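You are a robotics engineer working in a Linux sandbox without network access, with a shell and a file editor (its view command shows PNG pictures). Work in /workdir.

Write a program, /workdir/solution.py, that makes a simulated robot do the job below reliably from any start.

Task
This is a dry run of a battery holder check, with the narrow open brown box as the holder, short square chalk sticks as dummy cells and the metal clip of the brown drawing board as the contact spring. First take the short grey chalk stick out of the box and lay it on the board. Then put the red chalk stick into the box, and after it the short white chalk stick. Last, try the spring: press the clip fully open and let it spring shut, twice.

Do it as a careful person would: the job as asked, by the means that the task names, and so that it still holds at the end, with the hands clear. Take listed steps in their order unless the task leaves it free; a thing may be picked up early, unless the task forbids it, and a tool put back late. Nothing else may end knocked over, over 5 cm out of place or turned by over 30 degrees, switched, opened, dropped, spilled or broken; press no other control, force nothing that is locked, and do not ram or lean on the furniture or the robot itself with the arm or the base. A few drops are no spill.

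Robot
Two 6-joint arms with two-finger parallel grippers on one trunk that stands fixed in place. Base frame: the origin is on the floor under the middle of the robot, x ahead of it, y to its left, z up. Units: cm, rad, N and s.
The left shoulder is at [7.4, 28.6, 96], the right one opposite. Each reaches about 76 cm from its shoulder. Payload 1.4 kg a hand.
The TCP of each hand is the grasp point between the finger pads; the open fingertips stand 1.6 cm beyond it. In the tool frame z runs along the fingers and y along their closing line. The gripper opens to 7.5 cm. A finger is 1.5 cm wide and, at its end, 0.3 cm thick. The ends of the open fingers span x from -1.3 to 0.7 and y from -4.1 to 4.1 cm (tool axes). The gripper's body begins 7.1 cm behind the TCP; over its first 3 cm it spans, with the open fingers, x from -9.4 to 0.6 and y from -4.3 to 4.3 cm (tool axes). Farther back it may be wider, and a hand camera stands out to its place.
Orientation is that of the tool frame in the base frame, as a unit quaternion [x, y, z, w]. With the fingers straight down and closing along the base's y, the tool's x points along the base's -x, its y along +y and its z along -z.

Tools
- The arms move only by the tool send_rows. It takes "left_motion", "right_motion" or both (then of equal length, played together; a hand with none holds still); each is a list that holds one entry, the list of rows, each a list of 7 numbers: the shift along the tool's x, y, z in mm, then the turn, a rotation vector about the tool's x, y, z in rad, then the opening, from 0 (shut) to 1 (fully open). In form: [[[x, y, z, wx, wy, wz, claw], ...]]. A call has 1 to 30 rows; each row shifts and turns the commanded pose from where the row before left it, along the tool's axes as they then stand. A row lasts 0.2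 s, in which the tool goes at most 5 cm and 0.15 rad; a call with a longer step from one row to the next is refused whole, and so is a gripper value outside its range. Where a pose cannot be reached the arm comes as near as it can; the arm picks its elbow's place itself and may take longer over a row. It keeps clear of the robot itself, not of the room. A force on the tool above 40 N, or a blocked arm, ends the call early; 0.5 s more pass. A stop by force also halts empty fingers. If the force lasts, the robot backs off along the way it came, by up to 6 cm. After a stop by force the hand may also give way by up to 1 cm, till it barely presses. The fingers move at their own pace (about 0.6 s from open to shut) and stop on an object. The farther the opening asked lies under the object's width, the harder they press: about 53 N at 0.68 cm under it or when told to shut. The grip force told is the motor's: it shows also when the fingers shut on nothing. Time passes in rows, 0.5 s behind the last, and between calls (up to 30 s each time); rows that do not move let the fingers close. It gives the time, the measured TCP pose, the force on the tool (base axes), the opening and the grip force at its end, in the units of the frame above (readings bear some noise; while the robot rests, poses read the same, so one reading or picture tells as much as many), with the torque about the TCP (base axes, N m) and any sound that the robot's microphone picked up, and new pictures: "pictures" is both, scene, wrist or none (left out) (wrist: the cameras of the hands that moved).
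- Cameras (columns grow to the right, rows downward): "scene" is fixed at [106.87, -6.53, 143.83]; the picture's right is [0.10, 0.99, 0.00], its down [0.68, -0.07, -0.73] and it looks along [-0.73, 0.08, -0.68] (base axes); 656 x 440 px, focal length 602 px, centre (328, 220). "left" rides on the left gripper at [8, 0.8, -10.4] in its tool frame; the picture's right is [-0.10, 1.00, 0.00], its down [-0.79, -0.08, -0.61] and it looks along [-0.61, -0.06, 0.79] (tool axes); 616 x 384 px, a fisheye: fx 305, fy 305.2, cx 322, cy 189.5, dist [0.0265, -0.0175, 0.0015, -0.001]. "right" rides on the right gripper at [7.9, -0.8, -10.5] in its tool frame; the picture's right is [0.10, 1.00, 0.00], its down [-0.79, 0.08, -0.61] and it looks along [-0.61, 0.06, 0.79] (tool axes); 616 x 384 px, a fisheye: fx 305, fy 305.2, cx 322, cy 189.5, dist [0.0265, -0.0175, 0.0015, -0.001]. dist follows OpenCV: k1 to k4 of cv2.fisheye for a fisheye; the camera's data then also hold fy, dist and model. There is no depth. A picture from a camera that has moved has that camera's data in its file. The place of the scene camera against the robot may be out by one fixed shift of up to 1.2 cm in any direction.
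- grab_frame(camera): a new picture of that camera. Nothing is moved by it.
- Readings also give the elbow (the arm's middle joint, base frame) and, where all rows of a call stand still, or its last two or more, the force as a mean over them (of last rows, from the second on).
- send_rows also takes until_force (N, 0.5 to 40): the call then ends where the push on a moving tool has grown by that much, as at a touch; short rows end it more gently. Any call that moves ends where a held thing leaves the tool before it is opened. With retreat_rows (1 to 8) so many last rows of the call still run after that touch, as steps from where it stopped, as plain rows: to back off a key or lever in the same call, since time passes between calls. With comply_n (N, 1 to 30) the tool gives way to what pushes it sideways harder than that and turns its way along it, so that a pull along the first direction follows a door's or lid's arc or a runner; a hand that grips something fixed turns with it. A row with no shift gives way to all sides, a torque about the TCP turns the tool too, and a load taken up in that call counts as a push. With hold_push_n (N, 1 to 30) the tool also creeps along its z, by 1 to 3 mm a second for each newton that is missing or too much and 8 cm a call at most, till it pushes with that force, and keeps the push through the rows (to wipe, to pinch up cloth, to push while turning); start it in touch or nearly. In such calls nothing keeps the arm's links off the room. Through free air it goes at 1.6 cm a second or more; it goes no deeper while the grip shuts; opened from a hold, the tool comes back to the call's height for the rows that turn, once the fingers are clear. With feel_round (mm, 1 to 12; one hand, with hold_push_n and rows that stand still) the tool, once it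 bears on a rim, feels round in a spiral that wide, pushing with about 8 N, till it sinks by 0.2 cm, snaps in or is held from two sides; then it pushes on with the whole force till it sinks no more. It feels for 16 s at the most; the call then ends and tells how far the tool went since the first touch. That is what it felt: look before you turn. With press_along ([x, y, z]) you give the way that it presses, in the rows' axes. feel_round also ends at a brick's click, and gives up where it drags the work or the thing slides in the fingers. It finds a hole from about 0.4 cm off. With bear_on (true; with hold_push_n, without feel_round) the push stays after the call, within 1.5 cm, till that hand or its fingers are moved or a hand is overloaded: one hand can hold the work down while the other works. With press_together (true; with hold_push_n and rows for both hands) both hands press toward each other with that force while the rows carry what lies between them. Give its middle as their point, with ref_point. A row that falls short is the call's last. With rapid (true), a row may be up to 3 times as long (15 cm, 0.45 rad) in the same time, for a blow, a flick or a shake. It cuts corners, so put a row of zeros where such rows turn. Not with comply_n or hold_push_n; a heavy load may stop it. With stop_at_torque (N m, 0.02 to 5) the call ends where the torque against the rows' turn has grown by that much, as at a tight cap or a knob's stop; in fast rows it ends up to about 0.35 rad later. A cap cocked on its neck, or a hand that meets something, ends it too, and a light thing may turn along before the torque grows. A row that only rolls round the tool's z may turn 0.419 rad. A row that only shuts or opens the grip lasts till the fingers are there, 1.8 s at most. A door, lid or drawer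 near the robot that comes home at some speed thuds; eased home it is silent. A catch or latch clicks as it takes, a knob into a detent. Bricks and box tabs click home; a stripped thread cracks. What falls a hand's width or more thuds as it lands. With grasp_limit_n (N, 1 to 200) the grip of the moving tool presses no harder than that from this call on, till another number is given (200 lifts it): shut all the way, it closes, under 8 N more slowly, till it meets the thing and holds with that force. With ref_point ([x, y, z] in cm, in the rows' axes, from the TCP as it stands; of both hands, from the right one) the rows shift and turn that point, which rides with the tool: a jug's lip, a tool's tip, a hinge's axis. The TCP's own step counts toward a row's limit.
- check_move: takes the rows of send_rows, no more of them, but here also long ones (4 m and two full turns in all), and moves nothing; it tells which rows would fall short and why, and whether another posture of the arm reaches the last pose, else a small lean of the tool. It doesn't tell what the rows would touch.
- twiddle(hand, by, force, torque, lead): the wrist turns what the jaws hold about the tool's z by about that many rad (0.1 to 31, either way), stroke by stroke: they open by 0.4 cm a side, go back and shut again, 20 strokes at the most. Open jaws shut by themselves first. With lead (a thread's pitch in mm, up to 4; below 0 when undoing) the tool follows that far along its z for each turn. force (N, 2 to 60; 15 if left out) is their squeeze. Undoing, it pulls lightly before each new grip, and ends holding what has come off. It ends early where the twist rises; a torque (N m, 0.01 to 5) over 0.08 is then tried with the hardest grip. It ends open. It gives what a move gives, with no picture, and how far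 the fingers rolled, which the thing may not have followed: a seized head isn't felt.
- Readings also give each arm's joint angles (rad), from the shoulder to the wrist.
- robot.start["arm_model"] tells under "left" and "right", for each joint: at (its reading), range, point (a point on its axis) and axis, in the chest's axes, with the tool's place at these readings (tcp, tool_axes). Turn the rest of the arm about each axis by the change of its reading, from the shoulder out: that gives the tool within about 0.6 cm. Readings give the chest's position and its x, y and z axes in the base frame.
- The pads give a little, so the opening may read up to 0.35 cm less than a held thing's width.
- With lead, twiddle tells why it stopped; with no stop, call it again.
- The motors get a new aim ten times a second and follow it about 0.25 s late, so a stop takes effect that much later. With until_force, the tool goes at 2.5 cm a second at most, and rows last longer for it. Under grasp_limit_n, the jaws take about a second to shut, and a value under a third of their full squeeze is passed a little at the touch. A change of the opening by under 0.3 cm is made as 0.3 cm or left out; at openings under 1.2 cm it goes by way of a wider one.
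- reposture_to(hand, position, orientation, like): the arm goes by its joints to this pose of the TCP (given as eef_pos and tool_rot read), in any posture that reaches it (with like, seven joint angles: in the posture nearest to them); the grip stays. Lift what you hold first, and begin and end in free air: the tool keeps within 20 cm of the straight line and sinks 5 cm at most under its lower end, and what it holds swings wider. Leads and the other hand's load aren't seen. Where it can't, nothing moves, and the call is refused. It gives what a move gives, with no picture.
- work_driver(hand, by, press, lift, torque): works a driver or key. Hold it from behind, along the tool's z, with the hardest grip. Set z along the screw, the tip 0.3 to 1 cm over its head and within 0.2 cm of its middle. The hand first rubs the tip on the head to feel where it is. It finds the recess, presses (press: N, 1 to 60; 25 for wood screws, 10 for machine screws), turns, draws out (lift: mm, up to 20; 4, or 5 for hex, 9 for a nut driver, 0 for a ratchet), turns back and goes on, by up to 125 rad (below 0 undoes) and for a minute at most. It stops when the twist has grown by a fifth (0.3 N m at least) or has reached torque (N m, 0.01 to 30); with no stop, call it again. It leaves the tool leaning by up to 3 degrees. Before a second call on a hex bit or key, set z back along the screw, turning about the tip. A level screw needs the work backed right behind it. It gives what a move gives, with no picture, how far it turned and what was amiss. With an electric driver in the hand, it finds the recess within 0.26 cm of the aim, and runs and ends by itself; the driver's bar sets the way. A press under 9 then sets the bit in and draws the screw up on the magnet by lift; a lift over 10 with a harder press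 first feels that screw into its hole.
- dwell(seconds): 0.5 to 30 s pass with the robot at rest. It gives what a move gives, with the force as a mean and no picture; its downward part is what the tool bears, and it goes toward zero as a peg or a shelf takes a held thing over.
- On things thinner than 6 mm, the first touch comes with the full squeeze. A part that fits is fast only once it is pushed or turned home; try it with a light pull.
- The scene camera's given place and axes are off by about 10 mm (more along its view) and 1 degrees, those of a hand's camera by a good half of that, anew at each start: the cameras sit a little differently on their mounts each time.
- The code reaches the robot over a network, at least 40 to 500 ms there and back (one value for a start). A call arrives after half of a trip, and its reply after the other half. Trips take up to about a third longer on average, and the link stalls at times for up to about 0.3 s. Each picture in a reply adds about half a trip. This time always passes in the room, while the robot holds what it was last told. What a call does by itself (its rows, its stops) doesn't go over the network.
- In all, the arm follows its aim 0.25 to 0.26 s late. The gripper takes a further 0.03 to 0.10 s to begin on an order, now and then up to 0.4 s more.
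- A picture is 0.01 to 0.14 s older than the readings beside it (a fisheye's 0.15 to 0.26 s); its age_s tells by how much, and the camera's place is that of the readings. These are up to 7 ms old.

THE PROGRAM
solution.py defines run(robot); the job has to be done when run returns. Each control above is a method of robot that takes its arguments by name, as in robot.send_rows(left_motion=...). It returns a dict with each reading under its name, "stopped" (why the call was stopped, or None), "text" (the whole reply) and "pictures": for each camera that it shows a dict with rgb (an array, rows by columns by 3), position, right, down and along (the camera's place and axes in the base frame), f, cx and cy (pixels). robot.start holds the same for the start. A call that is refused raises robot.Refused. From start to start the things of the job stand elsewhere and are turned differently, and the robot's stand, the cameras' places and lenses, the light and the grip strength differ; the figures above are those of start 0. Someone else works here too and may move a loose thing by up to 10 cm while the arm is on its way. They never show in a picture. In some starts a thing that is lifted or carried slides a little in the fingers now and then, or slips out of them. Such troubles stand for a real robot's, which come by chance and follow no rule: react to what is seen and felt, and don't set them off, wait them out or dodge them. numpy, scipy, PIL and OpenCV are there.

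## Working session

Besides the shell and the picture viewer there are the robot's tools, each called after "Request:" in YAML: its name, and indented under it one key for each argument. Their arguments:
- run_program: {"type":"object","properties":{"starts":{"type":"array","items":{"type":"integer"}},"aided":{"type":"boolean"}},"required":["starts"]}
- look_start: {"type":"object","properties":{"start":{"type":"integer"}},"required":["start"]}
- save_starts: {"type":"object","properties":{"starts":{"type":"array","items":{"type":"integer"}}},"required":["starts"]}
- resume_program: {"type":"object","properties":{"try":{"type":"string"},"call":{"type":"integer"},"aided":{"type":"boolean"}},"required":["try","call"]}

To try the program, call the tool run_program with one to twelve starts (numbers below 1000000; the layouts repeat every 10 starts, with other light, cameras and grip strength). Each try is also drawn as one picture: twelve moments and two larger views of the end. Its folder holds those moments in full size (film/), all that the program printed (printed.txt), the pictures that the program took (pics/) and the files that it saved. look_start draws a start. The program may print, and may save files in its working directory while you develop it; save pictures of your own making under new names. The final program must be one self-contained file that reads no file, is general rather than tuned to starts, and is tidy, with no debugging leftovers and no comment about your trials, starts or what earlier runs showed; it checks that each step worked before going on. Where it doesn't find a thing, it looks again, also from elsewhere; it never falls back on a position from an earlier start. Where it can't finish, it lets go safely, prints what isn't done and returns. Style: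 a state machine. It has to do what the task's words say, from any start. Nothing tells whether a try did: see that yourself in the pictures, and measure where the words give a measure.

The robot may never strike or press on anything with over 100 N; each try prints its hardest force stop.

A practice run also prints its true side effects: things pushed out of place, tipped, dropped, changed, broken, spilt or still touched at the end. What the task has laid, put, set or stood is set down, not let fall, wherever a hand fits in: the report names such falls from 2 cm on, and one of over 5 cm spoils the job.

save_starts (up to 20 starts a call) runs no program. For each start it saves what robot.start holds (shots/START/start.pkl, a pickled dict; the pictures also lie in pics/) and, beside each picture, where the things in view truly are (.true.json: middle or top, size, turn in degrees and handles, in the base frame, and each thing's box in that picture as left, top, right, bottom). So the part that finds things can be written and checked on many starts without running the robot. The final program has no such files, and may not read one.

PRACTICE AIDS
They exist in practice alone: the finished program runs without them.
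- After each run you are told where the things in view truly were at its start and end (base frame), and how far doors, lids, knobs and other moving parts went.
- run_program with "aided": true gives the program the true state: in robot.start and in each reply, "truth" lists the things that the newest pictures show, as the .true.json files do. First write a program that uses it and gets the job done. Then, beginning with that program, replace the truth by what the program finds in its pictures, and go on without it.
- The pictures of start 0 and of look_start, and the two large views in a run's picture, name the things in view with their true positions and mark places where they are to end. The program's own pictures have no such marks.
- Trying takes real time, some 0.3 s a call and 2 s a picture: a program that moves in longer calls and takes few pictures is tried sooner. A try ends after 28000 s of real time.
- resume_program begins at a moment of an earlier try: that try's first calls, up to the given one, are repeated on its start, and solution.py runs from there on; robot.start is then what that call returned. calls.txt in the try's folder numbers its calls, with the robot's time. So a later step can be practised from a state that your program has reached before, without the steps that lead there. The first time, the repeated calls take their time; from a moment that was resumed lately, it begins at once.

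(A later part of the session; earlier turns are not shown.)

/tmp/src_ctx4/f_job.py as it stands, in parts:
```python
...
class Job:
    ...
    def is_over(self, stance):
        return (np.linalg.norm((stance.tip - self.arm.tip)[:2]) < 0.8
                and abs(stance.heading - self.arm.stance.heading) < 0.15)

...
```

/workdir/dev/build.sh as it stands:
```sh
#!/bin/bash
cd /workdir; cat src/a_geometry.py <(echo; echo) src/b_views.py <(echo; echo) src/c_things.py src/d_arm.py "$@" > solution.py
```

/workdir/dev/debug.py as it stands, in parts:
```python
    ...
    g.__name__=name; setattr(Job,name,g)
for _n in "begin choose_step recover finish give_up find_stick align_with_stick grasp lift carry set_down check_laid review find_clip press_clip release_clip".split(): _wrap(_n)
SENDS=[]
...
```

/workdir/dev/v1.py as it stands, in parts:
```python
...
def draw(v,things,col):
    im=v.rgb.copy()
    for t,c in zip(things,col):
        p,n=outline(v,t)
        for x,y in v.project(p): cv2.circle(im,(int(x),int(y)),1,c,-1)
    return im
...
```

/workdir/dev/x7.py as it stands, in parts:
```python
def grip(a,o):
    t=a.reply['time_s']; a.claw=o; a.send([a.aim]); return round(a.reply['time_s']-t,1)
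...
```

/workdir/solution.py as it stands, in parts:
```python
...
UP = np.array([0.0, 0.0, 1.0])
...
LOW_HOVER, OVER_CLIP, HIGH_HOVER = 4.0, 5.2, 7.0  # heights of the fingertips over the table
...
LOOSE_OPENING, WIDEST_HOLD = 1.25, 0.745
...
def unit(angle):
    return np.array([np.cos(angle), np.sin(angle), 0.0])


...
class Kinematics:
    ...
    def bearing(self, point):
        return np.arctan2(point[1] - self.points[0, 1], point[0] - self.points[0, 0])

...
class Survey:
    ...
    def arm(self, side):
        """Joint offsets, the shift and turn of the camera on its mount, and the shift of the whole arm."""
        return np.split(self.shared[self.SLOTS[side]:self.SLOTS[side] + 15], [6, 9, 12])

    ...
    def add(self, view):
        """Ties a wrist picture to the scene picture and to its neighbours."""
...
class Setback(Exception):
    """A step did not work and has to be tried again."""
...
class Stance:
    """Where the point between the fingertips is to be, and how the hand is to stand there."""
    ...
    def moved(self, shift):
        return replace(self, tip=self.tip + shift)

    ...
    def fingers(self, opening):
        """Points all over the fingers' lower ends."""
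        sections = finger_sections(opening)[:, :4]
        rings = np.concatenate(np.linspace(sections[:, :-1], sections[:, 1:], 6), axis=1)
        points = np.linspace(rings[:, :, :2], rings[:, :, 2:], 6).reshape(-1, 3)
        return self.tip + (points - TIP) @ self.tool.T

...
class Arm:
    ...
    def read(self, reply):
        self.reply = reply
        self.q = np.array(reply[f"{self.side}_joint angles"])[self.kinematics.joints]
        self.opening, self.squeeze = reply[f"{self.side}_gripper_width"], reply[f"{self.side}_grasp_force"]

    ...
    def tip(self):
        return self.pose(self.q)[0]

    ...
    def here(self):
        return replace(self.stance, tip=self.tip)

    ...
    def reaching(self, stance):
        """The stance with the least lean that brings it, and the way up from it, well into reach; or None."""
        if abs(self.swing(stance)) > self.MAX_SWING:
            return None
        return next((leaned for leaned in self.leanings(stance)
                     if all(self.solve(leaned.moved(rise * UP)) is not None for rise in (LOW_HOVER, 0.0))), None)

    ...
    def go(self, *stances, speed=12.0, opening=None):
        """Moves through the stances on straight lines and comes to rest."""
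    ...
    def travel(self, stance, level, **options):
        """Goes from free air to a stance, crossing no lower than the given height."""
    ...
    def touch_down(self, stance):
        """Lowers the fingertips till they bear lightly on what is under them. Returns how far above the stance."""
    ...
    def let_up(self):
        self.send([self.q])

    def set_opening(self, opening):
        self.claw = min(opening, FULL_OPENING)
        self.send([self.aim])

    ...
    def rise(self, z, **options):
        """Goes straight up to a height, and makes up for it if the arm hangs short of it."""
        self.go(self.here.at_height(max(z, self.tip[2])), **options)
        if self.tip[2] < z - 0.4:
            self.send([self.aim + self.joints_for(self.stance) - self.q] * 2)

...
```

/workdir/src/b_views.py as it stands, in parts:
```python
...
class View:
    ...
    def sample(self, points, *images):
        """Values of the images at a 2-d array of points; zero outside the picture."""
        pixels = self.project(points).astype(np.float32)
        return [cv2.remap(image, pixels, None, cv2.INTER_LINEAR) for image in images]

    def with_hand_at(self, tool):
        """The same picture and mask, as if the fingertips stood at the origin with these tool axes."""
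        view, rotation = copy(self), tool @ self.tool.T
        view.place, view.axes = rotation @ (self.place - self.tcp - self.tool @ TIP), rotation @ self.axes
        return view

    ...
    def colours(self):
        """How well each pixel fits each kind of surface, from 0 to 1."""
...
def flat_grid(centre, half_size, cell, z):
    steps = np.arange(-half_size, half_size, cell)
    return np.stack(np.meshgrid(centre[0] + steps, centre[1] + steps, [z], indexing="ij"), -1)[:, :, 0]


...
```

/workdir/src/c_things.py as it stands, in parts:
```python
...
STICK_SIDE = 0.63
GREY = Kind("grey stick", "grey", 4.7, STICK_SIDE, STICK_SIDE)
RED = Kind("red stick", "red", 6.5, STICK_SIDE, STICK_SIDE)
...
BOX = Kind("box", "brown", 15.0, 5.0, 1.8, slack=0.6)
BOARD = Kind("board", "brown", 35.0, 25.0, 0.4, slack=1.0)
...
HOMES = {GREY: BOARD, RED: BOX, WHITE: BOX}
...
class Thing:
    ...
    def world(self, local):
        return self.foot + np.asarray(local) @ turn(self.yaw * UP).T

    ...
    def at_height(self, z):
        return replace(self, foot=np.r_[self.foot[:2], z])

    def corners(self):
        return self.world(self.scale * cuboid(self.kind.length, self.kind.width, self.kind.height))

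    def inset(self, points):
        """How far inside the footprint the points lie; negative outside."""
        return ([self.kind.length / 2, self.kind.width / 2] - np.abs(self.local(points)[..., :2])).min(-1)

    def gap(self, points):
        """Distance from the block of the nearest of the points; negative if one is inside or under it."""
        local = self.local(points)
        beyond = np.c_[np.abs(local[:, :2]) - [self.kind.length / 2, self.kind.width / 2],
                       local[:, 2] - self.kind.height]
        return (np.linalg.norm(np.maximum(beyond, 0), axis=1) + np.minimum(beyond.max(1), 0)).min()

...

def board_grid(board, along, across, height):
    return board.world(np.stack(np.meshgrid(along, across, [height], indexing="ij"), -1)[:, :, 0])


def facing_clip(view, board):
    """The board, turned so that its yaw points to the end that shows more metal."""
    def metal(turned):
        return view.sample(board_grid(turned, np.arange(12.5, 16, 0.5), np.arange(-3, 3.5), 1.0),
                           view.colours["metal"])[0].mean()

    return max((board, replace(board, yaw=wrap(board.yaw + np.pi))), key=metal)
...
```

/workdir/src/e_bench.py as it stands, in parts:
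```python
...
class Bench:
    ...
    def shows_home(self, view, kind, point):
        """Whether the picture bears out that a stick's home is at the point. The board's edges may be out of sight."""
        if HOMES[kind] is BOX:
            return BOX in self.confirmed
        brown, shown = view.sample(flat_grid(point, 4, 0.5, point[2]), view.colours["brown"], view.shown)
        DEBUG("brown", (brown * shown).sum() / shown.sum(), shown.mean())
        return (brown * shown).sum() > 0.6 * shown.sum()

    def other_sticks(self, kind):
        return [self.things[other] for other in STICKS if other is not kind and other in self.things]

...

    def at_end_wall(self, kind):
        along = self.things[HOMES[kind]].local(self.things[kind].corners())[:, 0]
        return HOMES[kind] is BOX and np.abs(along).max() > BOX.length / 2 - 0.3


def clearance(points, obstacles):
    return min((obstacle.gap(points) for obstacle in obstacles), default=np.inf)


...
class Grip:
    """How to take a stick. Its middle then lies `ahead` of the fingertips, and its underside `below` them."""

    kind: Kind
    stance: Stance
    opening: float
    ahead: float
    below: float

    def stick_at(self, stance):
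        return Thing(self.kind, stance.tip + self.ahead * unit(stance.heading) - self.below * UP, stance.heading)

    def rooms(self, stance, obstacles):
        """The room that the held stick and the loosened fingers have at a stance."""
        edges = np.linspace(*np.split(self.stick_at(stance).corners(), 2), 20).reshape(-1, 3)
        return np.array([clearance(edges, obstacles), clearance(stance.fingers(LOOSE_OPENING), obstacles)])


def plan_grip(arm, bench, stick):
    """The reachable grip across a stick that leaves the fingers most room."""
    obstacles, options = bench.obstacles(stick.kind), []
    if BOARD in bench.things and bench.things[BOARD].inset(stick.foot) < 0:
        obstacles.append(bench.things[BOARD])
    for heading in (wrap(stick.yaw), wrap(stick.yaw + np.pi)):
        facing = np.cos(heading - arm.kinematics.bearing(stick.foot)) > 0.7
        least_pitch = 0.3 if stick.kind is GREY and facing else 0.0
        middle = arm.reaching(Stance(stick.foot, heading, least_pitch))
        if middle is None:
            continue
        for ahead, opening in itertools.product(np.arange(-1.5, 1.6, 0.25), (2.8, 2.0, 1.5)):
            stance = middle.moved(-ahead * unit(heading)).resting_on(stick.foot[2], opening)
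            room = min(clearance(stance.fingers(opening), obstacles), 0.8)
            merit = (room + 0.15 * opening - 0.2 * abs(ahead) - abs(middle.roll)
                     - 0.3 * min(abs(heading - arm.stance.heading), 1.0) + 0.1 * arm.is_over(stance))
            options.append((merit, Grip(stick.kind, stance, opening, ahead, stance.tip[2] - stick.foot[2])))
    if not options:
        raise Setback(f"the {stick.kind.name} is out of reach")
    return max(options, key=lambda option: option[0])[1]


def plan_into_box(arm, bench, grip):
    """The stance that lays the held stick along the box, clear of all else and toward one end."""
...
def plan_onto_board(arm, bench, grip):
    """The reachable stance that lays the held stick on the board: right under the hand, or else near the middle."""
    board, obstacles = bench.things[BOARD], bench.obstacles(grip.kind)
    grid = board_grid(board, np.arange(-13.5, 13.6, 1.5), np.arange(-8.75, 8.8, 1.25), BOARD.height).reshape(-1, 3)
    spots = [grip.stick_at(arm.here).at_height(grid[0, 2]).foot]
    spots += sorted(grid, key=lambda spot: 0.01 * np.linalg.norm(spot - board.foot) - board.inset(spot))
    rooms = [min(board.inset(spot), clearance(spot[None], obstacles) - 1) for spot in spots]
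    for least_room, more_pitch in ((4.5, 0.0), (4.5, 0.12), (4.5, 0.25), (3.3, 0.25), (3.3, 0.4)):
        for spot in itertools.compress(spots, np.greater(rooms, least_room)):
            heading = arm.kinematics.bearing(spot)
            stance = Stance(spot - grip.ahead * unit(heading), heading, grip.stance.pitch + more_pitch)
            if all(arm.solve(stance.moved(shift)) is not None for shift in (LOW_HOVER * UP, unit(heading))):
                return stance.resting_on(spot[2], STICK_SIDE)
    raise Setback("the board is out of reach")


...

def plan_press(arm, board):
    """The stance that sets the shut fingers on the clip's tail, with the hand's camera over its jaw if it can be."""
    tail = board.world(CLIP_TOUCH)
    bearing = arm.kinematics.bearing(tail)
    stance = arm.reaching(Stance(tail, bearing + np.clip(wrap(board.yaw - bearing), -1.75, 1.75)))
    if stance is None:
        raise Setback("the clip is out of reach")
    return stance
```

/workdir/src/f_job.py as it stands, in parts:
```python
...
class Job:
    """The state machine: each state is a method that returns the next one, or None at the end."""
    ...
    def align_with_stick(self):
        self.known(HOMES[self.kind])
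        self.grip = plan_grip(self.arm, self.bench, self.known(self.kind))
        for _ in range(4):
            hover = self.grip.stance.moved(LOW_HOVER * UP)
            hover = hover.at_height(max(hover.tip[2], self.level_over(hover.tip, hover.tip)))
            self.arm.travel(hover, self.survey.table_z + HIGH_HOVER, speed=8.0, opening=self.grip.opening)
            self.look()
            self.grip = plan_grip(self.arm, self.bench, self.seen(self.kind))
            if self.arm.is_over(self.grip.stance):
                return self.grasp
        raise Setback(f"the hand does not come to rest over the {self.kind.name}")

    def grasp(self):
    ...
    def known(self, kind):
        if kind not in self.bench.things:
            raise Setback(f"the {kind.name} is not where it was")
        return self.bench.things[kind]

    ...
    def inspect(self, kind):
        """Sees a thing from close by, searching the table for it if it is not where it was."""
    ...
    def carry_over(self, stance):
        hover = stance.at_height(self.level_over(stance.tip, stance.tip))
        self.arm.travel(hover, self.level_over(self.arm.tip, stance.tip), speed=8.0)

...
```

```bash
cd /workdir && python - <<'EOF'
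import re
s=open('src/e_bench.py').read()
a=s.index('        if HOMES[kind] is BOX:\n            return BOX in self.confirmed'); b=s.index('    def other_sticks')
s=s[:a]+'''        if HOMES[kind] is BOARD:
            return view.share("brown", flat_grid(point, 4, 0.5, point[2])) > 0.6
        inside = self.things[BOX].grid(np.arange(-7, 7.1, 0.25), np.arange(-2, 2.1, 0.25), BOX.height)
        return BOX in self.confirmed and view.share("table", inside) < 0.1

'''+s[b:]
s=s.replace("board_grid(board, ","board.grid(")
open('src/e_bench.py','w').write(s)
s=open('src/c_things.py').read()
s=s.replace('''def board_grid(board, along, across, height):
    return board.world(np.stack(np.meshgrid(along, across, [height], indexing="ij"), -1)[:, :, 0])


''','')
s=s.replace('''    def corners(self):''','''    def grid(self, along, across, height):
        return self.world(np.stack(np.meshgrid(along, across, [height], indexing="ij"), -1)[:, :, 0])

    def corners(self):''')
s=s.replace('''        return view.sample(board_grid(turned, np.arange(12.5, 16, 0.5), np.arange(-3, 3.5), 1.0),
                           view.colours["metal"])[0].mean()
''','''        return view.sample(turned.grid(np.arange(12.5, 16, 0.5), np.arange(-3, 3.5), 1.0),
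                           view.colours["metal"])[0].mean()
''')
s=s.replace("board_grid(board, ","board.grid(")
open('src/c_things.py','w').write(s)
s=open('src/b_views.py').read()
s=s.replace('''    def with_hand_at(self, tool):''','''    def share(self, colour, points):
        """How much of what the picture shows at the points has the colour."""
        value, shown = self.sample(points, self.colours[colour], self.shown)
        return (value * shown).sum() / (shown.sum() + 1)

    def with_hand_at(self, tool):''')
open('src/b_views.py','w').write(s)
EOF
grep -n board_grid src/*.py; sed 's/%MODE%/slip/' dev/inject.py > tmp/inj.py; dev/build.sh src/e_bench.py src/f_job.py dev/debug.py tmp/inj.py; python -c "import ast;ast.parse(open('solution.py').read())"
```

```text
(no output)
```

Request:
run_program:
  starts: [240,241,242,243,246,249]
  aided: true

```text
start 240: the program ran to its end; ended at 794 s after 410 calls; force stops 0; side effects: none; picture: runs/059_start240/film.png
truly, at the start (base frame, cm): grey pastel stick middle [63.0, -19.0, 76.5], turned 0.0 degrees; drawing board top [49.8, 16.4, 76.4], turned -176.0 degrees; sanguine pastel stick middle [43.8, -15.2, 76.3], turned -47.0 degrees; willow box top [63.0, -19.0, 76.1], turned -90.0 degrees; white pastel stick middle [52.5, -20.3, 76.3], turned 3.0 degrees; drawing board clip middle [50.9, 1.0, 77.4], turned to -0.0 degrees (shut 0.0, open 32.0); drawing board middle [49.9, 15.2, 76.9], turned -176.0 degrees; willow charcoal box middle [63.0, -19.0, 76.9], turned -90.0 degrees
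truly, at the end (base frame, cm): grey pastel stick middle [44.0, 8.8, 76.7], turned 46.0 degrees; drawing board top [49.8, 16.4, 76.4], turned -176.0 degrees; sanguine pastel stick middle [57.3, -19.3, 76.3], turned -88.0 degrees; willow box top [60.1, -19.1, 76.1], turned -88.0 degrees; white pastel stick middle [52.5, -20.3, 76.3], turned 3.0 degrees; drawing board clip middle [50.9, 1.0, 77.4], turned to -0.0 degrees (shut 0.0, open 32.0); drawing board middle [49.9, 15.2, 76.9], turned -176.0 degrees
truly, parts that move: drawing board clip turns from 0 (shut) to 32 (open) degrees: -0 at the start, -0 to -0 on the way, -0 at the end
## dropped grey stick 0.22 [ 59.88 -12.74  79.77]
Setback in carry: left the tool
## dropped red stick 0.7 [ 57.73 -20.16  79.93]
Setback in carry: left the tool
Setback in grasp: the fingers hold more than the red stick
Setback in grasp: the fingers hold more than the red stick
Setback in grasp: the fingers hold more than the red stick
Setback in grasp: the fingers hold more than the red stick
Setback in grasp: the fingers hold more than the red stick
Setback in grasp: the fingers hold more than the red stick
Setback in grasp: the fingers hold more than the red stick
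Setback in grasp: the fingers hold more than the red stick
Setback in grasp: the fingers hold more than the red stick
Setback in grasp: the fingers hold more than the red stick
Setback in grasp: the fingers hold more than the red stick
Setback in grasp: the fingers hold more than the red stick
Setback in grasp: the fingers hold more than the red stick
Setback in grasp: the fingers hold more than the red stick
Setback in grasp: the fingers hold more than the red stick
Setback in grasp: the fingers hold more than the red stick
Setback in grasp: the fingers hold more than the red stick
Setback in grasp: the fingers hold more than the red stick
Setback in grasp: the fingers hold more than the red stick
Setback in grasp: the fingers hold more than the red stick
Setback in grasp: the fingers hold more than the red stick
Setback in grasp: the fingers hold more than the red stick
Setback in grasp: the fingers hold more than the red stick
Not done: take the red stick to the box
Not done: take the white stick to the box
Not done: look over the sticks
Not done: press the clip fully open and let it spring shut
Not done: press the clip fully open and let it spring shut
Not done: look over the sticks
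Not done: take the hands clear

start 241: the program ran to its end; ended at 391 s after 249 calls; force stops 0; side effects: none; picture: runs/059_start241/film.png
truly, at the start (base frame, cm): grey pastel stick middle [58.0, -14.0, 76.5], turned 0.0 degrees; drawing board top [44.5, 14.1, 76.4], turned -178.0 degrees; sanguine pastel stick middle [40.9, -14.7, 76.3], turned 22.0 degrees; willow box top [58.0, -14.0, 76.1], turned -90.0 degrees; white pastel stick middle [51.6, -15.3, 76.3], turned 142.0 degrees; drawing board clip middle [45.1, -1.3, 77.4], turned to -0.0 degrees (shut 0.0, open 32.0); drawing board middle [44.5, 12.9, 76.9], turned -178.0 degrees; willow charcoal box middle [58.0, -14.0, 76.9], turned -90.0 degrees; soft charcoal pencil middle [71.7, -27.5, 76.3], turned -170.0 degrees
truly, at the end (base frame, cm): grey pastel stick middle [44.6, 6.5, 76.7], turned 42.0 degrees; drawing board top [44.5, 14.1, 76.4], turned -178.0 degrees; sanguine pastel stick middle [58.2, -17.3, 76.5], turned 90.0 degrees; willow box top [57.8, -14.0, 76.1], turned -90.0 degrees; white pastel stick middle [57.3, -11.5, 76.5], turned -104.0 degrees; drawing board clip middle [45.1, -1.3, 77.4], turned to -0.0 degrees (shut 0.0, open 32.0); drawing board middle [44.5, 12.9, 76.9], turned -178.0 degrees
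truly, parts that move: drawing board clip turns from 0 (shut) to 32 (open) degrees: -0 at the start, -0 to 32 on the way, -0 at the end; compass leg turns from 0 (shut) to 45 (open) degrees: 0 at the start, 0 to 0 on the way, 0 at the end
## dropped grey stick 0.2 [55.17 -9.55 79.09]
Setback in carry: left the tool
## dropped red stick 0.33 [ 47.07 -16.37  79.39]
Setback in carry: left the tool
## dropped white stick 0.91 [ 57.85 -11.52  78.68]
Setback in carry: left the tool
The job is done.

start 242: the program ran to its end; ended at 318 s after 224 calls; force stops 0; side effects: none; picture: runs/059_start242/film.png
truly, at the start (base frame, cm): grey pastel stick middle [58.0, -9.0, 76.5], turned 0.0 degrees; drawing board top [48.0, 21.2, 76.4], turned 180.0 degrees; sanguine pastel stick middle [47.9, -2.2, 76.3], turned 161.0 degrees; willow box top [58.0, -9.0, 76.1], turned -90.0 degrees; white pastel stick middle [50.6, -7.9, 76.3], turned -41.0 degrees; drawing board clip middle [48.0, 5.8, 77.4], turned to -0.0 degrees (shut 0.0, open 32.0); drawing board middle [48.0, 20.0, 76.9], turned 180.0 degrees; willow charcoal box middle [58.0, -9.0, 76.9], turned -90.0 degrees
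truly, at the end (base frame, cm): grey pastel stick middle [39.9, 12.9, 76.7], turned 53.0 degrees; drawing board top [48.0, 21.2, 76.4], turned 180.0 degrees; sanguine pastel stick middle [57.7, -12.2, 76.5], turned -89.0 degrees; willow box top [57.7, -8.7, 76.1], turned -88.0 degrees; white pastel stick middle [57.9, -5.5, 76.5], turned 92.0 degrees; drawing board clip middle [48.0, 5.8, 77.4], turned to -0.0 degrees (shut 0.0, open 32.0); drawing board middle [48.0, 20.0, 76.9], turned 180.0 degrees
truly, parts that move: drawing board clip turns from 0 (shut) to 32 (open) degrees: -0 at the start, -0 to 32 on the way, -0 at the end
## dropped grey stick 0.19 [55.33 -4.1  79.87]
Setback in carry: left the tool
## dropped red stick 0.54 [53.2  -6.59 80.32]
Setback in carry: left the tool
## dropped white stick 0.96 [58.02 -4.29 80.2 ]
Setback in carry: left the tool
The job is done.

start 243: the program ran to its end; ended at 368 s after 236 calls; force stops 0; side effects: none; picture: runs/059_start243/film.png
truly, at the start (base frame, cm): grey pastel stick middle [63.0, -14.0, 76.5], turned 0.0 degrees; drawing board top [52.4, 11.7, 76.4], turned -3.0 degrees; sanguine pastel stick middle [54.0, -11.9, 76.3], turned -170.0 degrees; willow box top [63.0, -14.0, 76.1], turned -90.0 degrees; white pastel stick middle [47.8, -10.0, 76.3], turned 104.0 degrees; drawing board clip middle [53.0, 27.1, 77.4], turned to -0.0 degrees (shut 0.0, open 32.0); drawing board middle [52.4, 12.9, 76.9], turned -3.0 degrees; willow charcoal box middle [63.0, -14.0, 76.9], turned -90.0 degrees
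truly, at the end (base frame, cm): grey pastel stick middle [49.5, 6.7, 76.7], turned 40.0 degrees; drawing board top [52.4, 11.7, 76.4], turned -3.0 degrees; sanguine pastel stick middle [63.4, -17.6, 76.5], turned -89.0 degrees; willow box top [63.1, -14.2, 76.1], turned -91.0 degrees; white pastel stick middle [63.4, -10.8, 76.5], turned -88.0 degrees; drawing board clip middle [53.0, 27.1, 77.4], turned to -0.0 degrees (shut 0.0, open 32.0); drawing board middle [52.4, 12.9, 76.9], turned -3.0 degrees
truly, parts that move: drawing board clip turns from 0 (shut) to 32 (open) degrees: -0 at the start, -0 to 32 on the way, -0 at the end
## dropped grey stick 0.54 [56.39 -2.88 79.41]
Setback in carry: left the tool
## dropped red stick 0.55 [ 59.27 -15.24  79.64]
Setback in carry: left the tool
## dropped white stick 0.21 [ 50.61 -10.74  79.62]
Setback in carry: left the tool
The job is done.

start 246: the program ran to its end; ended at 300 s after 210 calls; force stops 0; side effects: none; picture: runs/059_start246/film.png
truly, at the start (base frame, cm): grey pastel stick middle [53.0, -14.0, 76.5], turned 0.0 degrees; drawing board top [39.0, 18.2, 76.4], turned 4.0 degrees; sanguine pastel stick middle [33.3, -16.6, 76.3], turned 52.0 degrees; willow box top [53.0, -14.0, 76.1], turned -90.0 degrees; white pastel stick middle [44.3, -15.2, 76.3], turned 95.0 degrees; drawing board clip middle [38.0, 33.6, 77.4], turned to -0.0 degrees (shut 0.0, open 32.0); drawing board middle [38.9, 19.4, 76.9], turned 4.0 degrees; sandpaper block middle [62.0, -52.0, 76.4], turned -70.0 degrees; sponge middle [60.5, -76.0, 77.6]; vinyl eraser middle [71.0, -43.0, 76.6], turned 15.0 degrees
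truly, at the end (base frame, cm): grey pastel stick middle [39.2, 13.6, 76.7], turned 53.0 degrees; drawing board top [39.0, 18.2, 76.4], turned 4.0 degrees; sanguine pastel stick middle [52.6, -17.3, 76.5], turned 90.0 degrees; willow box top [52.8, -14.1, 76.1], turned -90.0 degrees; white pastel stick middle [51.3, -11.4, 76.5], turned 95.0 degrees; drawing board clip middle [38.0, 33.6, 77.4], turned to -0.0 degrees (shut 0.0, open 32.0); drawing board middle [38.9, 19.4, 76.9], turned 4.0 degrees; willow charcoal box middle [52.8, -14.1, 76.9], turned -90.0 degrees
truly, parts that move: drawing board clip turns from 0 (shut) to 32 (open) degrees: -0 at the start, -0 to 32 on the way, -0 at the end
## dropped grey stick 0.36 [47.34 -4.17 80.01]
Setback in carry: left the tool
## dropped red stick 0.42 [ 41.41 -16.47  79.85]
Setback in carry: left the tool
## dropped white stick 0.8 [ 51.03 -10.79  79.89]
Setback in carry: left the tool
The job is done.

start 249: the program ran to its end; ended at 483 s after 262 calls; force stops 0; side effects: none; picture: runs/059_start249/film.png
truly, at the start (base frame, cm): grey pastel stick middle [58.0, -14.0, 76.5], turned 0.0 degrees; drawing board top [45.1, 14.7, 76.4], turned 13.0 degrees; sanguine pastel stick middle [43.7, -7.6, 76.3], turned -172.0 degrees; willow box top [58.0, -14.0, 76.1], turned -90.0 degrees; white pastel stick middle [41.5, -13.1, 76.3], turned 53.0 degrees; drawing board clip middle [41.6, 29.8, 77.4], turned to -0.0 degrees (shut 0.0, open 32.0); drawing board middle [44.8, 15.9, 76.9], turned 13.0 degrees; sandpaper block middle [67.0, -52.0, 76.4], turned -70.0 degrees; sponge middle [65.5, -76.0, 77.6]
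truly, at the end (base frame, cm): grey pastel stick middle [44.1, 9.0, 76.7], turned 45.0 degrees; drawing board top [45.1, 14.7, 76.4], turned 13.0 degrees; sanguine pastel stick middle [57.8, -17.1, 76.5], turned 90.0 degrees; willow box top [57.9, -14.0, 76.1], turned -90.0 degrees; white pastel stick middle [58.1, -10.4, 76.5], turned 91.0 degrees; drawing board clip middle [41.6, 29.8, 77.4], turned to -0.0 degrees (shut 0.0, open 32.0); drawing board middle [44.8, 15.9, 76.9], turned 13.0 degrees
truly, parts that move: drawing board clip turns from 0 (shut) to 32 (open) degrees: -0 at the start, -0 to 32 on the way, -0 at the end
## dropped grey stick 0.24 [54.21 -8.07 79.29]
Setback in carry: left the tool
## dropped red stick 0.23 [47.17 -9.31 79.73]
Setback in carry: left the tool
## dropped white stick 0.65 [ 52.54 -10.64  79.65]
Setback in carry: left the tool
The job is done.
```

```bash
cd /workdir && cat > dev/lg.sh <<'EOF'
#!/bin/bash
# lg.sh RUN PATTERN N [width]: the log from the first line with PATTERN on, without board and grey
grep -n "" /workdir/runs/$1*/out.txt | sed -e 's/ stick//g' -e 's/  */ /g' -e 's/\[ /[/g' -e 's/ \]/]/g' -e 's/ F \[.*//' -e 's/ m \[[^]]*\]//' -e 's/boar[^|]*|//' -e 's/| draw[^|]*//' -e 's/tz [0-9.]* //' ${5:+-e "s/$5[^|]*|//"} | awk "/$2/{f=1} f" | head -$3 | cut -c1-${4:-200}
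EOF
chmod +x dev/lg.sh; dev/lg.sh 059_start240 "dropped at 0.7" 30 200 grey
```

```text
58: ## dropped at 0.7031867319738998 [57.73 -20.16 79.93]
59: !! Setback('left the tool')
60:recover red t152 tip [57.73 -20.16 3.88] w 0.68 0.0 hpr [-79.1 0. 9.67]
61: hold red 0.3 0.8 y-15 s0.73 v0.35 [0.27 0.81 0.] 0.06 0.2
62:choose_step red t158 tip [57.49 -20.05 7.] w 1.29 0.0 hpr [-79.1 0. 9.67]
63:find_stick red t158 tip [57.49 -20.05 7.] w 1.29 0.0 hpr [-79.1 0. 9.67]
64: look#14 t163 [54.82 -20.69 6.8] err [0.23 -0.17 -0.2] |  box 62.8 -19.0 y91 s1.00 v0.64 | red 60.2 -19.3 y90 s0.98 v0.46 | whit 52.5 -20.2 y3 s0.98 v1.00 | grey 44.0 9.0 y47 s1.00 v1.00
65: true:  sang [60.1, -19.4, 76.3] y-90.0 t0 | whit [52.5, -20.3, 76.3] y3.0 t0 | will [62.9, -19.1, 76.9] y-90.0 t0 
66:align_with_stick red t163 tip [54.82 -20.69 6.8] w 7.49 0.1 hpr [11.03 0. 0.]
67: look#15 t170 [60. -19.18 3.85] err [-0.18 0.09 -0.34] |  box 62.9 -19.1 y90 s0.95 v0.72 | red 60.1 -19.3 y90 s0.99 v0.51 | whit 52.5 -20.3 y3 s0.91 v1.00 | grey 44.0 9.0 y47 s1.00 v1.00
68: true:  sang [60.1, -19.4, 76.3] y-90.0 t0 | whit [52.5, -20.3, 76.3] y3.0 t0 | will [62.9, -19.1, 76.9] y-90.0 t0
69:grasp red t170 tip [60. -19.18 3.85] w 2.74 0.1 hpr [-90.05 0. 6.88]
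70: !! Setback('the fingers hold more than the red')
71:recover red t179 tip [59.93 -19.26 0.31] w 0.8 2.7 hpr [-89.57 0. 6.88]
72:choose_step red t182 tip [59.7 -19.25 6.61] w 1.29 0.0 hpr [-89.57 0. 6.88]
73:find_stick red t182 tip [59.7 -19.25 6.61] w 1.29 0.0 hpr [-89.57 0. 6.88]
74: look#16 t188 [57.45 -20.08 6.68] err [0.06 -0.24 -0.31] |  box 62.4 -18.9 y93 s0.99 v0.81 | red 59.6 -19.3 y91 s1.00 v0.51 | whit 52.5 -20.2 y3 s0.99 v0.72 | grey 44.0 9.0 y47 s1.00 v1.00
75: true:  sang [59.6, -19.4, 76.3] y-89.0 t0 | whit [52.5, -20.3, 76.3] y3.0 t0 | will [62.4, -19.1, 76.9] y-89.0 t0 
76:align_with_stick red t188 tip [57.45 -20.08 6.68] w 7.49 0.0 hpr [11.18 0. 0.]
77: look#17 t195 [59.32 -19.17 3.51] err [-0.35 0.11 -0.69] |  box 62.4 -19.1 y91 s0.96 v0.71 | red 59.6 -19.3 y92 s0.91 v0.50 | whit 52.5 -20.3 y3 s0.88 v1.00 | grey 44.0 9.0 y47 s1.00 v1.00
78: true:  sang [59.6, -19.4, 76.3] y-89.0 t0 | whit [52.5, -20.3, 76.3] y3.0 t0 | will [62.4, -19.1, 76.9] y-89.0 t0
79:grasp red t195 tip [59.32 -19.17 3.51] w 2.85 0.1 hpr [-88.82 0. 6.88]
80: !! Setback('the fingers hold more than the red')
81:recover red t203 tip [59.81 -19.2 0.42] w 0.76 4.7 hpr [-88.23 0. 6.88]
82:choose_step red t208 tip [59.87 -19.2 7.21] w 1.25 0.1 hpr [-88.23 0. 6.88]
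83:find_stick red t208 tip [59.87 -19.2 7.21] w 1.25 0.1 hpr [-88.23 0. 6.88]
84: look#18 t213 [56.97 -20.05 6.78] err [0.09 -0.18 -0.22] |  box 62.2 -18.9 y94 s0.99 v0.78 | red 59.4 -19.3 y92 s1.00 v0.49 | whit 52.5 -20.2 y3 s1.00 v0.80 | grey 44.0 9.0 y47 s1.00 v1.00
85: true:  sang [59.3, -19.4, 76.3] y-88.0 t0 | whit [52.5, -20.3, 76.3] y3.0 t0 | will [62.1, -19.0, 76.9] y-88.0 t0 
86:align_with_stick red t213 tip [56.97 -20.05 6.78] w 7.49 0.0 hpr [11.26 0. 0.]
87: look#19 t220 [59.4 -19.16 4.25] err [-0.01 0.11 -0.03] |  box 62.1 -19.1 y92 s0.85 v0.73 | red 59.4 -19.3 y92 s0.99 v0.48 | whit 52.5 -20.2 y3 s0.91 v1.00 | grey 44.0 9.0 y47 s1.00 v1.00
```

```bash
cd /workdir && python - <<'EOF'
s=open('src/e_bench.py').read()
s=s.replace('''    below: float

''','''    below: float
    room: float  # between the closing fingers and what stands around

''')
s=s.replace('''            room = min(clearance(stance.fingers(opening), obstacles), 0.8)
''','''            sweep = np.vstack([stance.fingers(width) for width in np.linspace(STICK_SIDE, opening, 3)])
            room = min(clearance(sweep, obstacles), 0.8)
''')
s=s.replace("stance.tip[2] - stick.foot[2])))","stance.tip[2] - stick.foot[2], room)))")
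s=s.replace('''    def at_end_wall(self, kind):''','''    def beside_box(self, kind):
        """Whether a stick lies outside the box and close to it."""
        stick, box = self.things.get(kind), self.things.get(BOX)
        return bool(stick and box) and box.inset(stick.foot) < 0 and box.gap(stick.edges()) < 1.2

    def at_end_wall(self, kind):''')
s=s.replace('''        edges = np.linspace(*np.split(self.stick_at(stance).corners(), 2), 20).reshape(-1, 3)
        return np.array([clearance(edges, obstacles), clearance(stance.fingers(LOOSE_OPENING), obstacles)])
''','''        parts = self.stick_at(stance).edges(), stance.fingers(LOOSE_OPENING)
        return np.array([clearance(part, obstacles) for part in parts])
''')
s=s.replace('''def plan_press(arm, board):''','''def plan_push(arm, box, stick):
    """The stances between which the shut fingers push the box, from within, away from a stick beside it."""
    local, half = box.local(stick.foot)[:2], np.array([BOX.length, BOX.width]) / 2
    axis = np.argmax(np.abs(local) - half)
    away = -np.sign(local[axis]) * unit(box.yaw + axis * np.pi / 2)
    end = box.foot + (half[axis] + 1.2) * away + 1.1 * UP
    stance = arm.reaching(Stance(end, arm.kinematics.bearing(end)))
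    if stance is None:
        raise Setback("the box is out of reach")
    return stance.moved(-3.5 * away), stance


def plan_press(arm, board):''')
open('src/e_bench.py','w').write(s)
s=open('src/c_things.py').read()
s=s.replace('''    def inset(self, points):''','''    def edges(self):
        """Points all along its long edges."""
        return np.linspace(*np.split(self.corners(), 2), 20).reshape(-1, 3)

    def inset(self, points):''')
open('src/c_things.py','w').write(s)
s=open('src/f_job.py').read()
s=s.replace('''            if self.arm.is_over(self.grip.stance):
                return self.grasp
        raise Setback(f"the hand does not come to rest over the {self.kind.name}")
''','''            if self.grip.room < 0 and self.bench.beside_box(self.kind):
                return self.make_room
            if self.arm.is_over(self.grip.stance):
                return self.grasp
        raise Setback(f"the hand does not come to rest over the {self.kind.name}")

    def make_room(self):
        """Moves the box a little away from a stick that lies too close to its wall for a finger."""
        start, end = plan_push(self.arm, self.known(BOX), self.known(self.kind))
        level = self.survey.table_z + LOW_HOVER
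        self.arm.travel(start.at_height(level), level, speed=8.0, opening=0.0)
        self.arm.go(start, end, start.moved((end.tip - start.tip) / 2), speed=3.0)
        self.arm.rise(level, speed=4.0)
        self.inspect(BOX)
        if self.bench.beside_box(self.kind):
            raise Setback(f"the box still stands against the {self.kind.name}")
        return self.find_stick
''')
open('src/f_job.py','w').write(s)
s=open('dev/debug.py').read()
s=s.replace("align_with_stick grasp","align_with_stick make_room grasp")
open('dev/debug.py','w').write(s)
# injection: lay the stick right against a wall
open('dev/wall.py','w').write('''
# ---- development only: lays a stick against the box's outside once
DONE=set()
_carry=Job.carry
def carry(self):
    if self.kind is GREY or self.kind in DONE: return _carry(self)
    DONE.add(self.kind); box=self.known(BOX); n=int(self.robot.start['pictures']['scene']['rgb'].sum())%3
    side=np.sign(box.local(np.zeros(3))[1])*(1 if self.kind is RED or n else -1)
    st=plan_into_box(self.arm,self.bench,self.grip); loc=box.local(st.tip)
    st=self.arm.reaching(Stance(box.world([loc[0]*0.5,side*4.6,loc[2]-0.15]),st.heading)) or st
    self.carry_over(st); self.arm.touch_down(st); self.arm.let_up(); self.arm.set_opening(3.0); self.bench.held=None
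    d=box.world([0,-side,0])-box.foot
    self.arm.rise(self.survey.table_z+4); self.arm.go(self.arm.here.moved(-2.0*d),opening=0.0); s2=st.moved(-2.0*d)
    self.arm.touch_down(s2); self.arm.go(s2.moved(3.3*d),s2,speed=3.0); self.arm.rise(self.survey.table_z+4)
    self.bench.things[self.kind]=self.grip.stick_at(st.moved(2*d)); print('## against the wall',self.kind.name,side)
    raise Setback('made up')
carry.__name__='carry'; Job.carry=carry
''')
EOF
dev/build.sh src/e_bench.py src/f_job.py dev/debug.py dev/wall.py; python -c "import ast;ast.parse(open('solution.py').read())"
```

```text
(no output)
```

Request:
run_program:
  starts: [240,241,244,248]
  aided: true

```text
start 240: the program ran to its end; ended at 469 s after 251 calls; force stops 0; side effects: none; picture: runs/060_start240/film.png
truly, at the start (base frame, cm): grey pastel stick middle [63.0, -19.0, 76.5], turned 0.0 degrees; drawing board top [49.8, 16.4, 76.4], turned -176.0 degrees; sanguine pastel stick middle [43.8, -15.2, 76.3], turned -47.0 degrees; willow box top [63.0, -19.0, 76.1], turned -90.0 degrees; white pastel stick middle [52.5, -20.3, 76.3], turned 3.0 degrees; drawing board clip middle [50.9, 1.0, 77.4], turned to -0.0 degrees (shut 0.0, open 32.0); drawing board middle [49.9, 15.2, 76.9], turned -176.0 degrees; willow charcoal box middle [63.0, -19.0, 76.9], turned -90.0 degrees
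truly, at the end (base frame, cm): grey pastel stick middle [48.1, 9.7, 76.7], turned 44.0 degrees; drawing board top [49.8, 16.4, 76.4], turned -176.0 degrees; sanguine pastel stick middle [66.1, -22.0, 76.5], turned -78.0 degrees; willow box top [65.2, -19.1, 76.1], turned -90.0 degrees; white pastel stick middle [64.6, -23.1, 76.5], turned -90.0 degrees; drawing board clip middle [50.9, 1.0, 77.4], turned to -0.0 degrees (shut 0.0, open 32.0); drawing board middle [49.9, 15.2, 76.9], turned -176.0 degrees
truly, parts that move: drawing board clip turns from 0 (shut) to 32 (open) degrees: -0 at the start, -0 to 32 on the way, -0 at the end
## against the wall red stick 1.0
Setback in carry: made up
## against the wall white stick 1.0
Setback in carry: made up
Setback in lift: the white stick has slipped out of the fingers
The job is done.

start 241: the program ran to its end; ended at 3503 s after 915 calls; force stops 0; side effects: none; picture: runs/060_start241/film.png
truly, at the start (base frame, cm): grey pastel stick middle [58.0, -14.0, 76.5], turned 0.0 degrees; drawing board top [44.5, 14.1, 76.4], turned -178.0 degrees; sanguine pastel stick middle [40.9, -14.7, 76.3], turned 22.0 degrees; willow box top [58.0, -14.0, 76.1], turned -90.0 degrees; white pastel stick middle [51.6, -15.3, 76.3], turned 142.0 degrees; drawing board clip middle [45.1, -1.3, 77.4], turned to -0.0 degrees (shut 0.0, open 32.0); drawing board middle [44.5, 12.9, 76.9], turned -178.0 degrees; willow charcoal box middle [58.0, -14.0, 76.9], turned -90.0 degrees; soft charcoal pencil middle [71.7, -27.5, 76.3], turned -170.0 degrees
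truly, at the end (base frame, cm): grey pastel stick middle [44.3, 9.3, 76.7], turned 45.0 degrees; drawing board top [44.5, 14.1, 76.4], turned -178.0 degrees; sanguine pastel stick middle [61.7, -16.8, 76.5], turned -88.0 degrees; willow box top [60.5, -13.6, 76.1], turned -89.0 degrees; white pastel stick middle [63.6, -12.4, 76.4], turned -88.0 degrees; drawing board clip middle [45.1, -1.3, 77.4], turned to -0.0 degrees (shut 0.0, open 32.0); drawing board middle [44.5, 12.9, 76.9], turned -178.0 degrees
truly, parts that move: drawing board clip turns from 0 (shut) to 32 (open) degrees: -0 at the start, -0 to -0 on the way, -0 at the end; compass leg turns from 0 (shut) to 45 (open) degrees: 0 at the start, 0 to 0 on the way, 0 at the end
## against the wall red stick 1.0
Setback in carry: made up
## against the wall white stick -1.0
Setback in carry: made up
Setback in find_stick: the white stick is not to be seen
Setback in find_stick: the white stick is not to be seen
Setback in find_stick: the white stick is not to be seen
Setback in find_stick: the white stick is not to be seen
Setback in find_stick: the white stick is not to be seen
Setback in find_stick: the white stick is not to be seen
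Setback in find_stick: the white stick is not to be seen
Setback in find_stick: the white stick is not to be seen
Setback in find_stick: the white stick is not to be seen
Setback in find_stick: the white stick is not to be seen
Setback in find_stick: the white stick is not to be seen
Setback in find_stick: the white stick is not to be seen
Setback in find_stick: the white stick is not to be seen
Setback in find_stick: the white stick is not to be seen
Setback in find_stick: the white stick is not to be seen
Setback in find_stick: the white stick is not to be seen
Setback in find_stick: the white stick is not to be seen
Setback in find_stick: the white stick is not to be seen
Setback in find_stick: the white stick is not to be seen
Setback in find_stick: the white stick is not to be seen
Setback in find_stick: the white stick is not to be seen
Setback in find_stick: the white stick is not to be seen
Setback in find_stick: the white stick is not to be seen
Not done: take the white stick to the box
Not done: look over the sticks
Not done: press the clip fully open and let it spring shut
Not done: press the clip fully open and let it spring shut
Not done: look over the sticks
Not done: take the hands clear

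start 244: the program ran to its end; ended at 368 s after 262 calls; force stops 0; side effects: none; picture: runs/060_start244/film.png
truly, at the start (base frame, cm): grey pastel stick middle [53.0, -14.0, 76.5], turned 0.0 degrees; drawing board top [41.0, 16.1, 76.4], turned 1.0 degrees; sanguine pastel stick middle [32.2, -5.7, 76.3], turned 90.0 degrees; willow box top [53.0, -14.0, 76.1], turned -90.0 degrees; white pastel stick middle [37.7, -9.3, 76.3], turned 65.0 degrees; drawing board clip middle [40.7, 31.5, 77.4], turned to -0.0 degrees (shut 0.0, open 32.0); drawing board middle [41.0, 17.3, 76.9], turned 1.0 degrees; sandpaper block middle [62.0, -52.0, 76.4], turned -70.0 degrees; sponge middle [60.5, -76.0, 77.6]; vinyl eraser middle [71.0, -43.0, 76.6], turned 15.0 degrees; willow charcoal box middle [53.0, -14.0, 76.9], turned -90.0 degrees; soft charcoal pencil middle [66.7, -27.5, 76.3], turned -170.0 degrees
truly, at the end (base frame, cm): grey pastel stick middle [40.6, 10.7, 76.7], turned 50.0 degrees; drawing board top [41.0, 16.1, 76.4], turned 1.0 degrees; sanguine pastel stick middle [54.7, -17.3, 76.5], turned 86.0 degrees; willow box top [55.9, -14.2, 76.1], turned -97.0 degrees; white pastel stick middle [56.3, -10.8, 76.5], turned 84.0 degrees; drawing board clip middle [40.7, 31.5, 77.4], turned to -0.0 degrees (shut 0.0, open 32.0); drawing board middle [41.0, 17.3, 76.9], turned 1.0 degrees
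truly, parts that move: drawing board clip turns from 0 (shut) to 32 (open) degrees: -0 at the start, -0 to 32 on the way, -0 at the end
## against the wall red stick 1.0
Setback in carry: made up
## against the wall white stick 1.0
Setback in carry: made up
The job is done.

start 248: the program ran to its end; ended at 394 s after 264 calls; force stops 0; side effects: none; picture: runs/060_start248/film.png
truly, at the start (base frame, cm): grey pastel stick middle [58.0, -9.0, 76.5], turned 0.0 degrees; drawing board top [44.2, 22.5, 76.4], turned 172.0 degrees; sanguine pastel stick middle [49.0, -15.0, 76.3], turned 88.0 degrees; willow box top [58.0, -9.0, 76.1], turned -90.0 degrees; white pastel stick middle [34.7, -12.4, 76.3], turned -114.0 degrees; drawing board clip middle [42.1, 7.2, 77.4], turned to -0.0 degrees (shut 0.0, open 32.0); drawing board middle [44.0, 21.3, 76.9], turned 172.0 degrees; willow charcoal box middle [58.0, -9.0, 76.9], turned -90.0 degrees
truly, at the end (base frame, cm): grey pastel stick middle [38.2, 15.7, 76.7], turned 54.0 degrees; drawing board top [44.2, 22.5, 76.4], turned 172.0 degrees; sanguine pastel stick middle [61.3, -12.7, 76.5], turned 98.0 degrees; willow box top [61.6, -9.0, 76.1], turned -92.0 degrees; white pastel stick middle [63.2, -9.7, 76.5], turned -90.0 degrees; drawing board clip middle [42.1, 7.2, 77.4], turned to -0.0 degrees (shut 0.0, open 32.0); drawing board middle [44.0, 21.3, 76.9], turned 172.0 degrees
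truly, parts that move: drawing board clip turns from 0 (shut) to 32 (open) degrees: -0 at the start, -0 to 32 on the way, -0 at the end
## against the wall red stick 1.0
Setback in carry: made up
## against the wall white stick 1.0
Setback in carry: made up
The job is done.
```

```bash
cd /workdir; dev/lg.sh 060_start241 "made up" 400 190 grey | awk '/made up/{n++} n>=2' | head -16; echo; dev/lg.sh 060_start240 "made up" 400 190 grey | awk '/made up/{n++} n>=2' | head -44
```

```text
(no output)
```

```bash
cd /workdir && ls runs/060_start241 runs/060_start240; grep -n '!!' runs/060_start240/out.txt | cut -c1-120;  grep -n '!!' runs/060_start241/out.txt | head -4 | cut -c1-120
```

```text
runs/060_start240:
calls.txt
film
film.png
out.txt
pics
printed.txt
sends.pkl
solution.py
views.pkl

runs/060_start241:
calls.txt
film
film.png
out.txt
pics
printed.txt
sends.pkl
solution.py
views.pkl
93:  !! Setback('the white stick has slipped out of the fingers')
121:  !! Setback('the white stick is not to be seen')
153:  !! Setback('the white stick is not to be seen')
185:  !! Setback('the white stick is not to be seen')
217:  !! Setback('the white stick is not to be seen')
```

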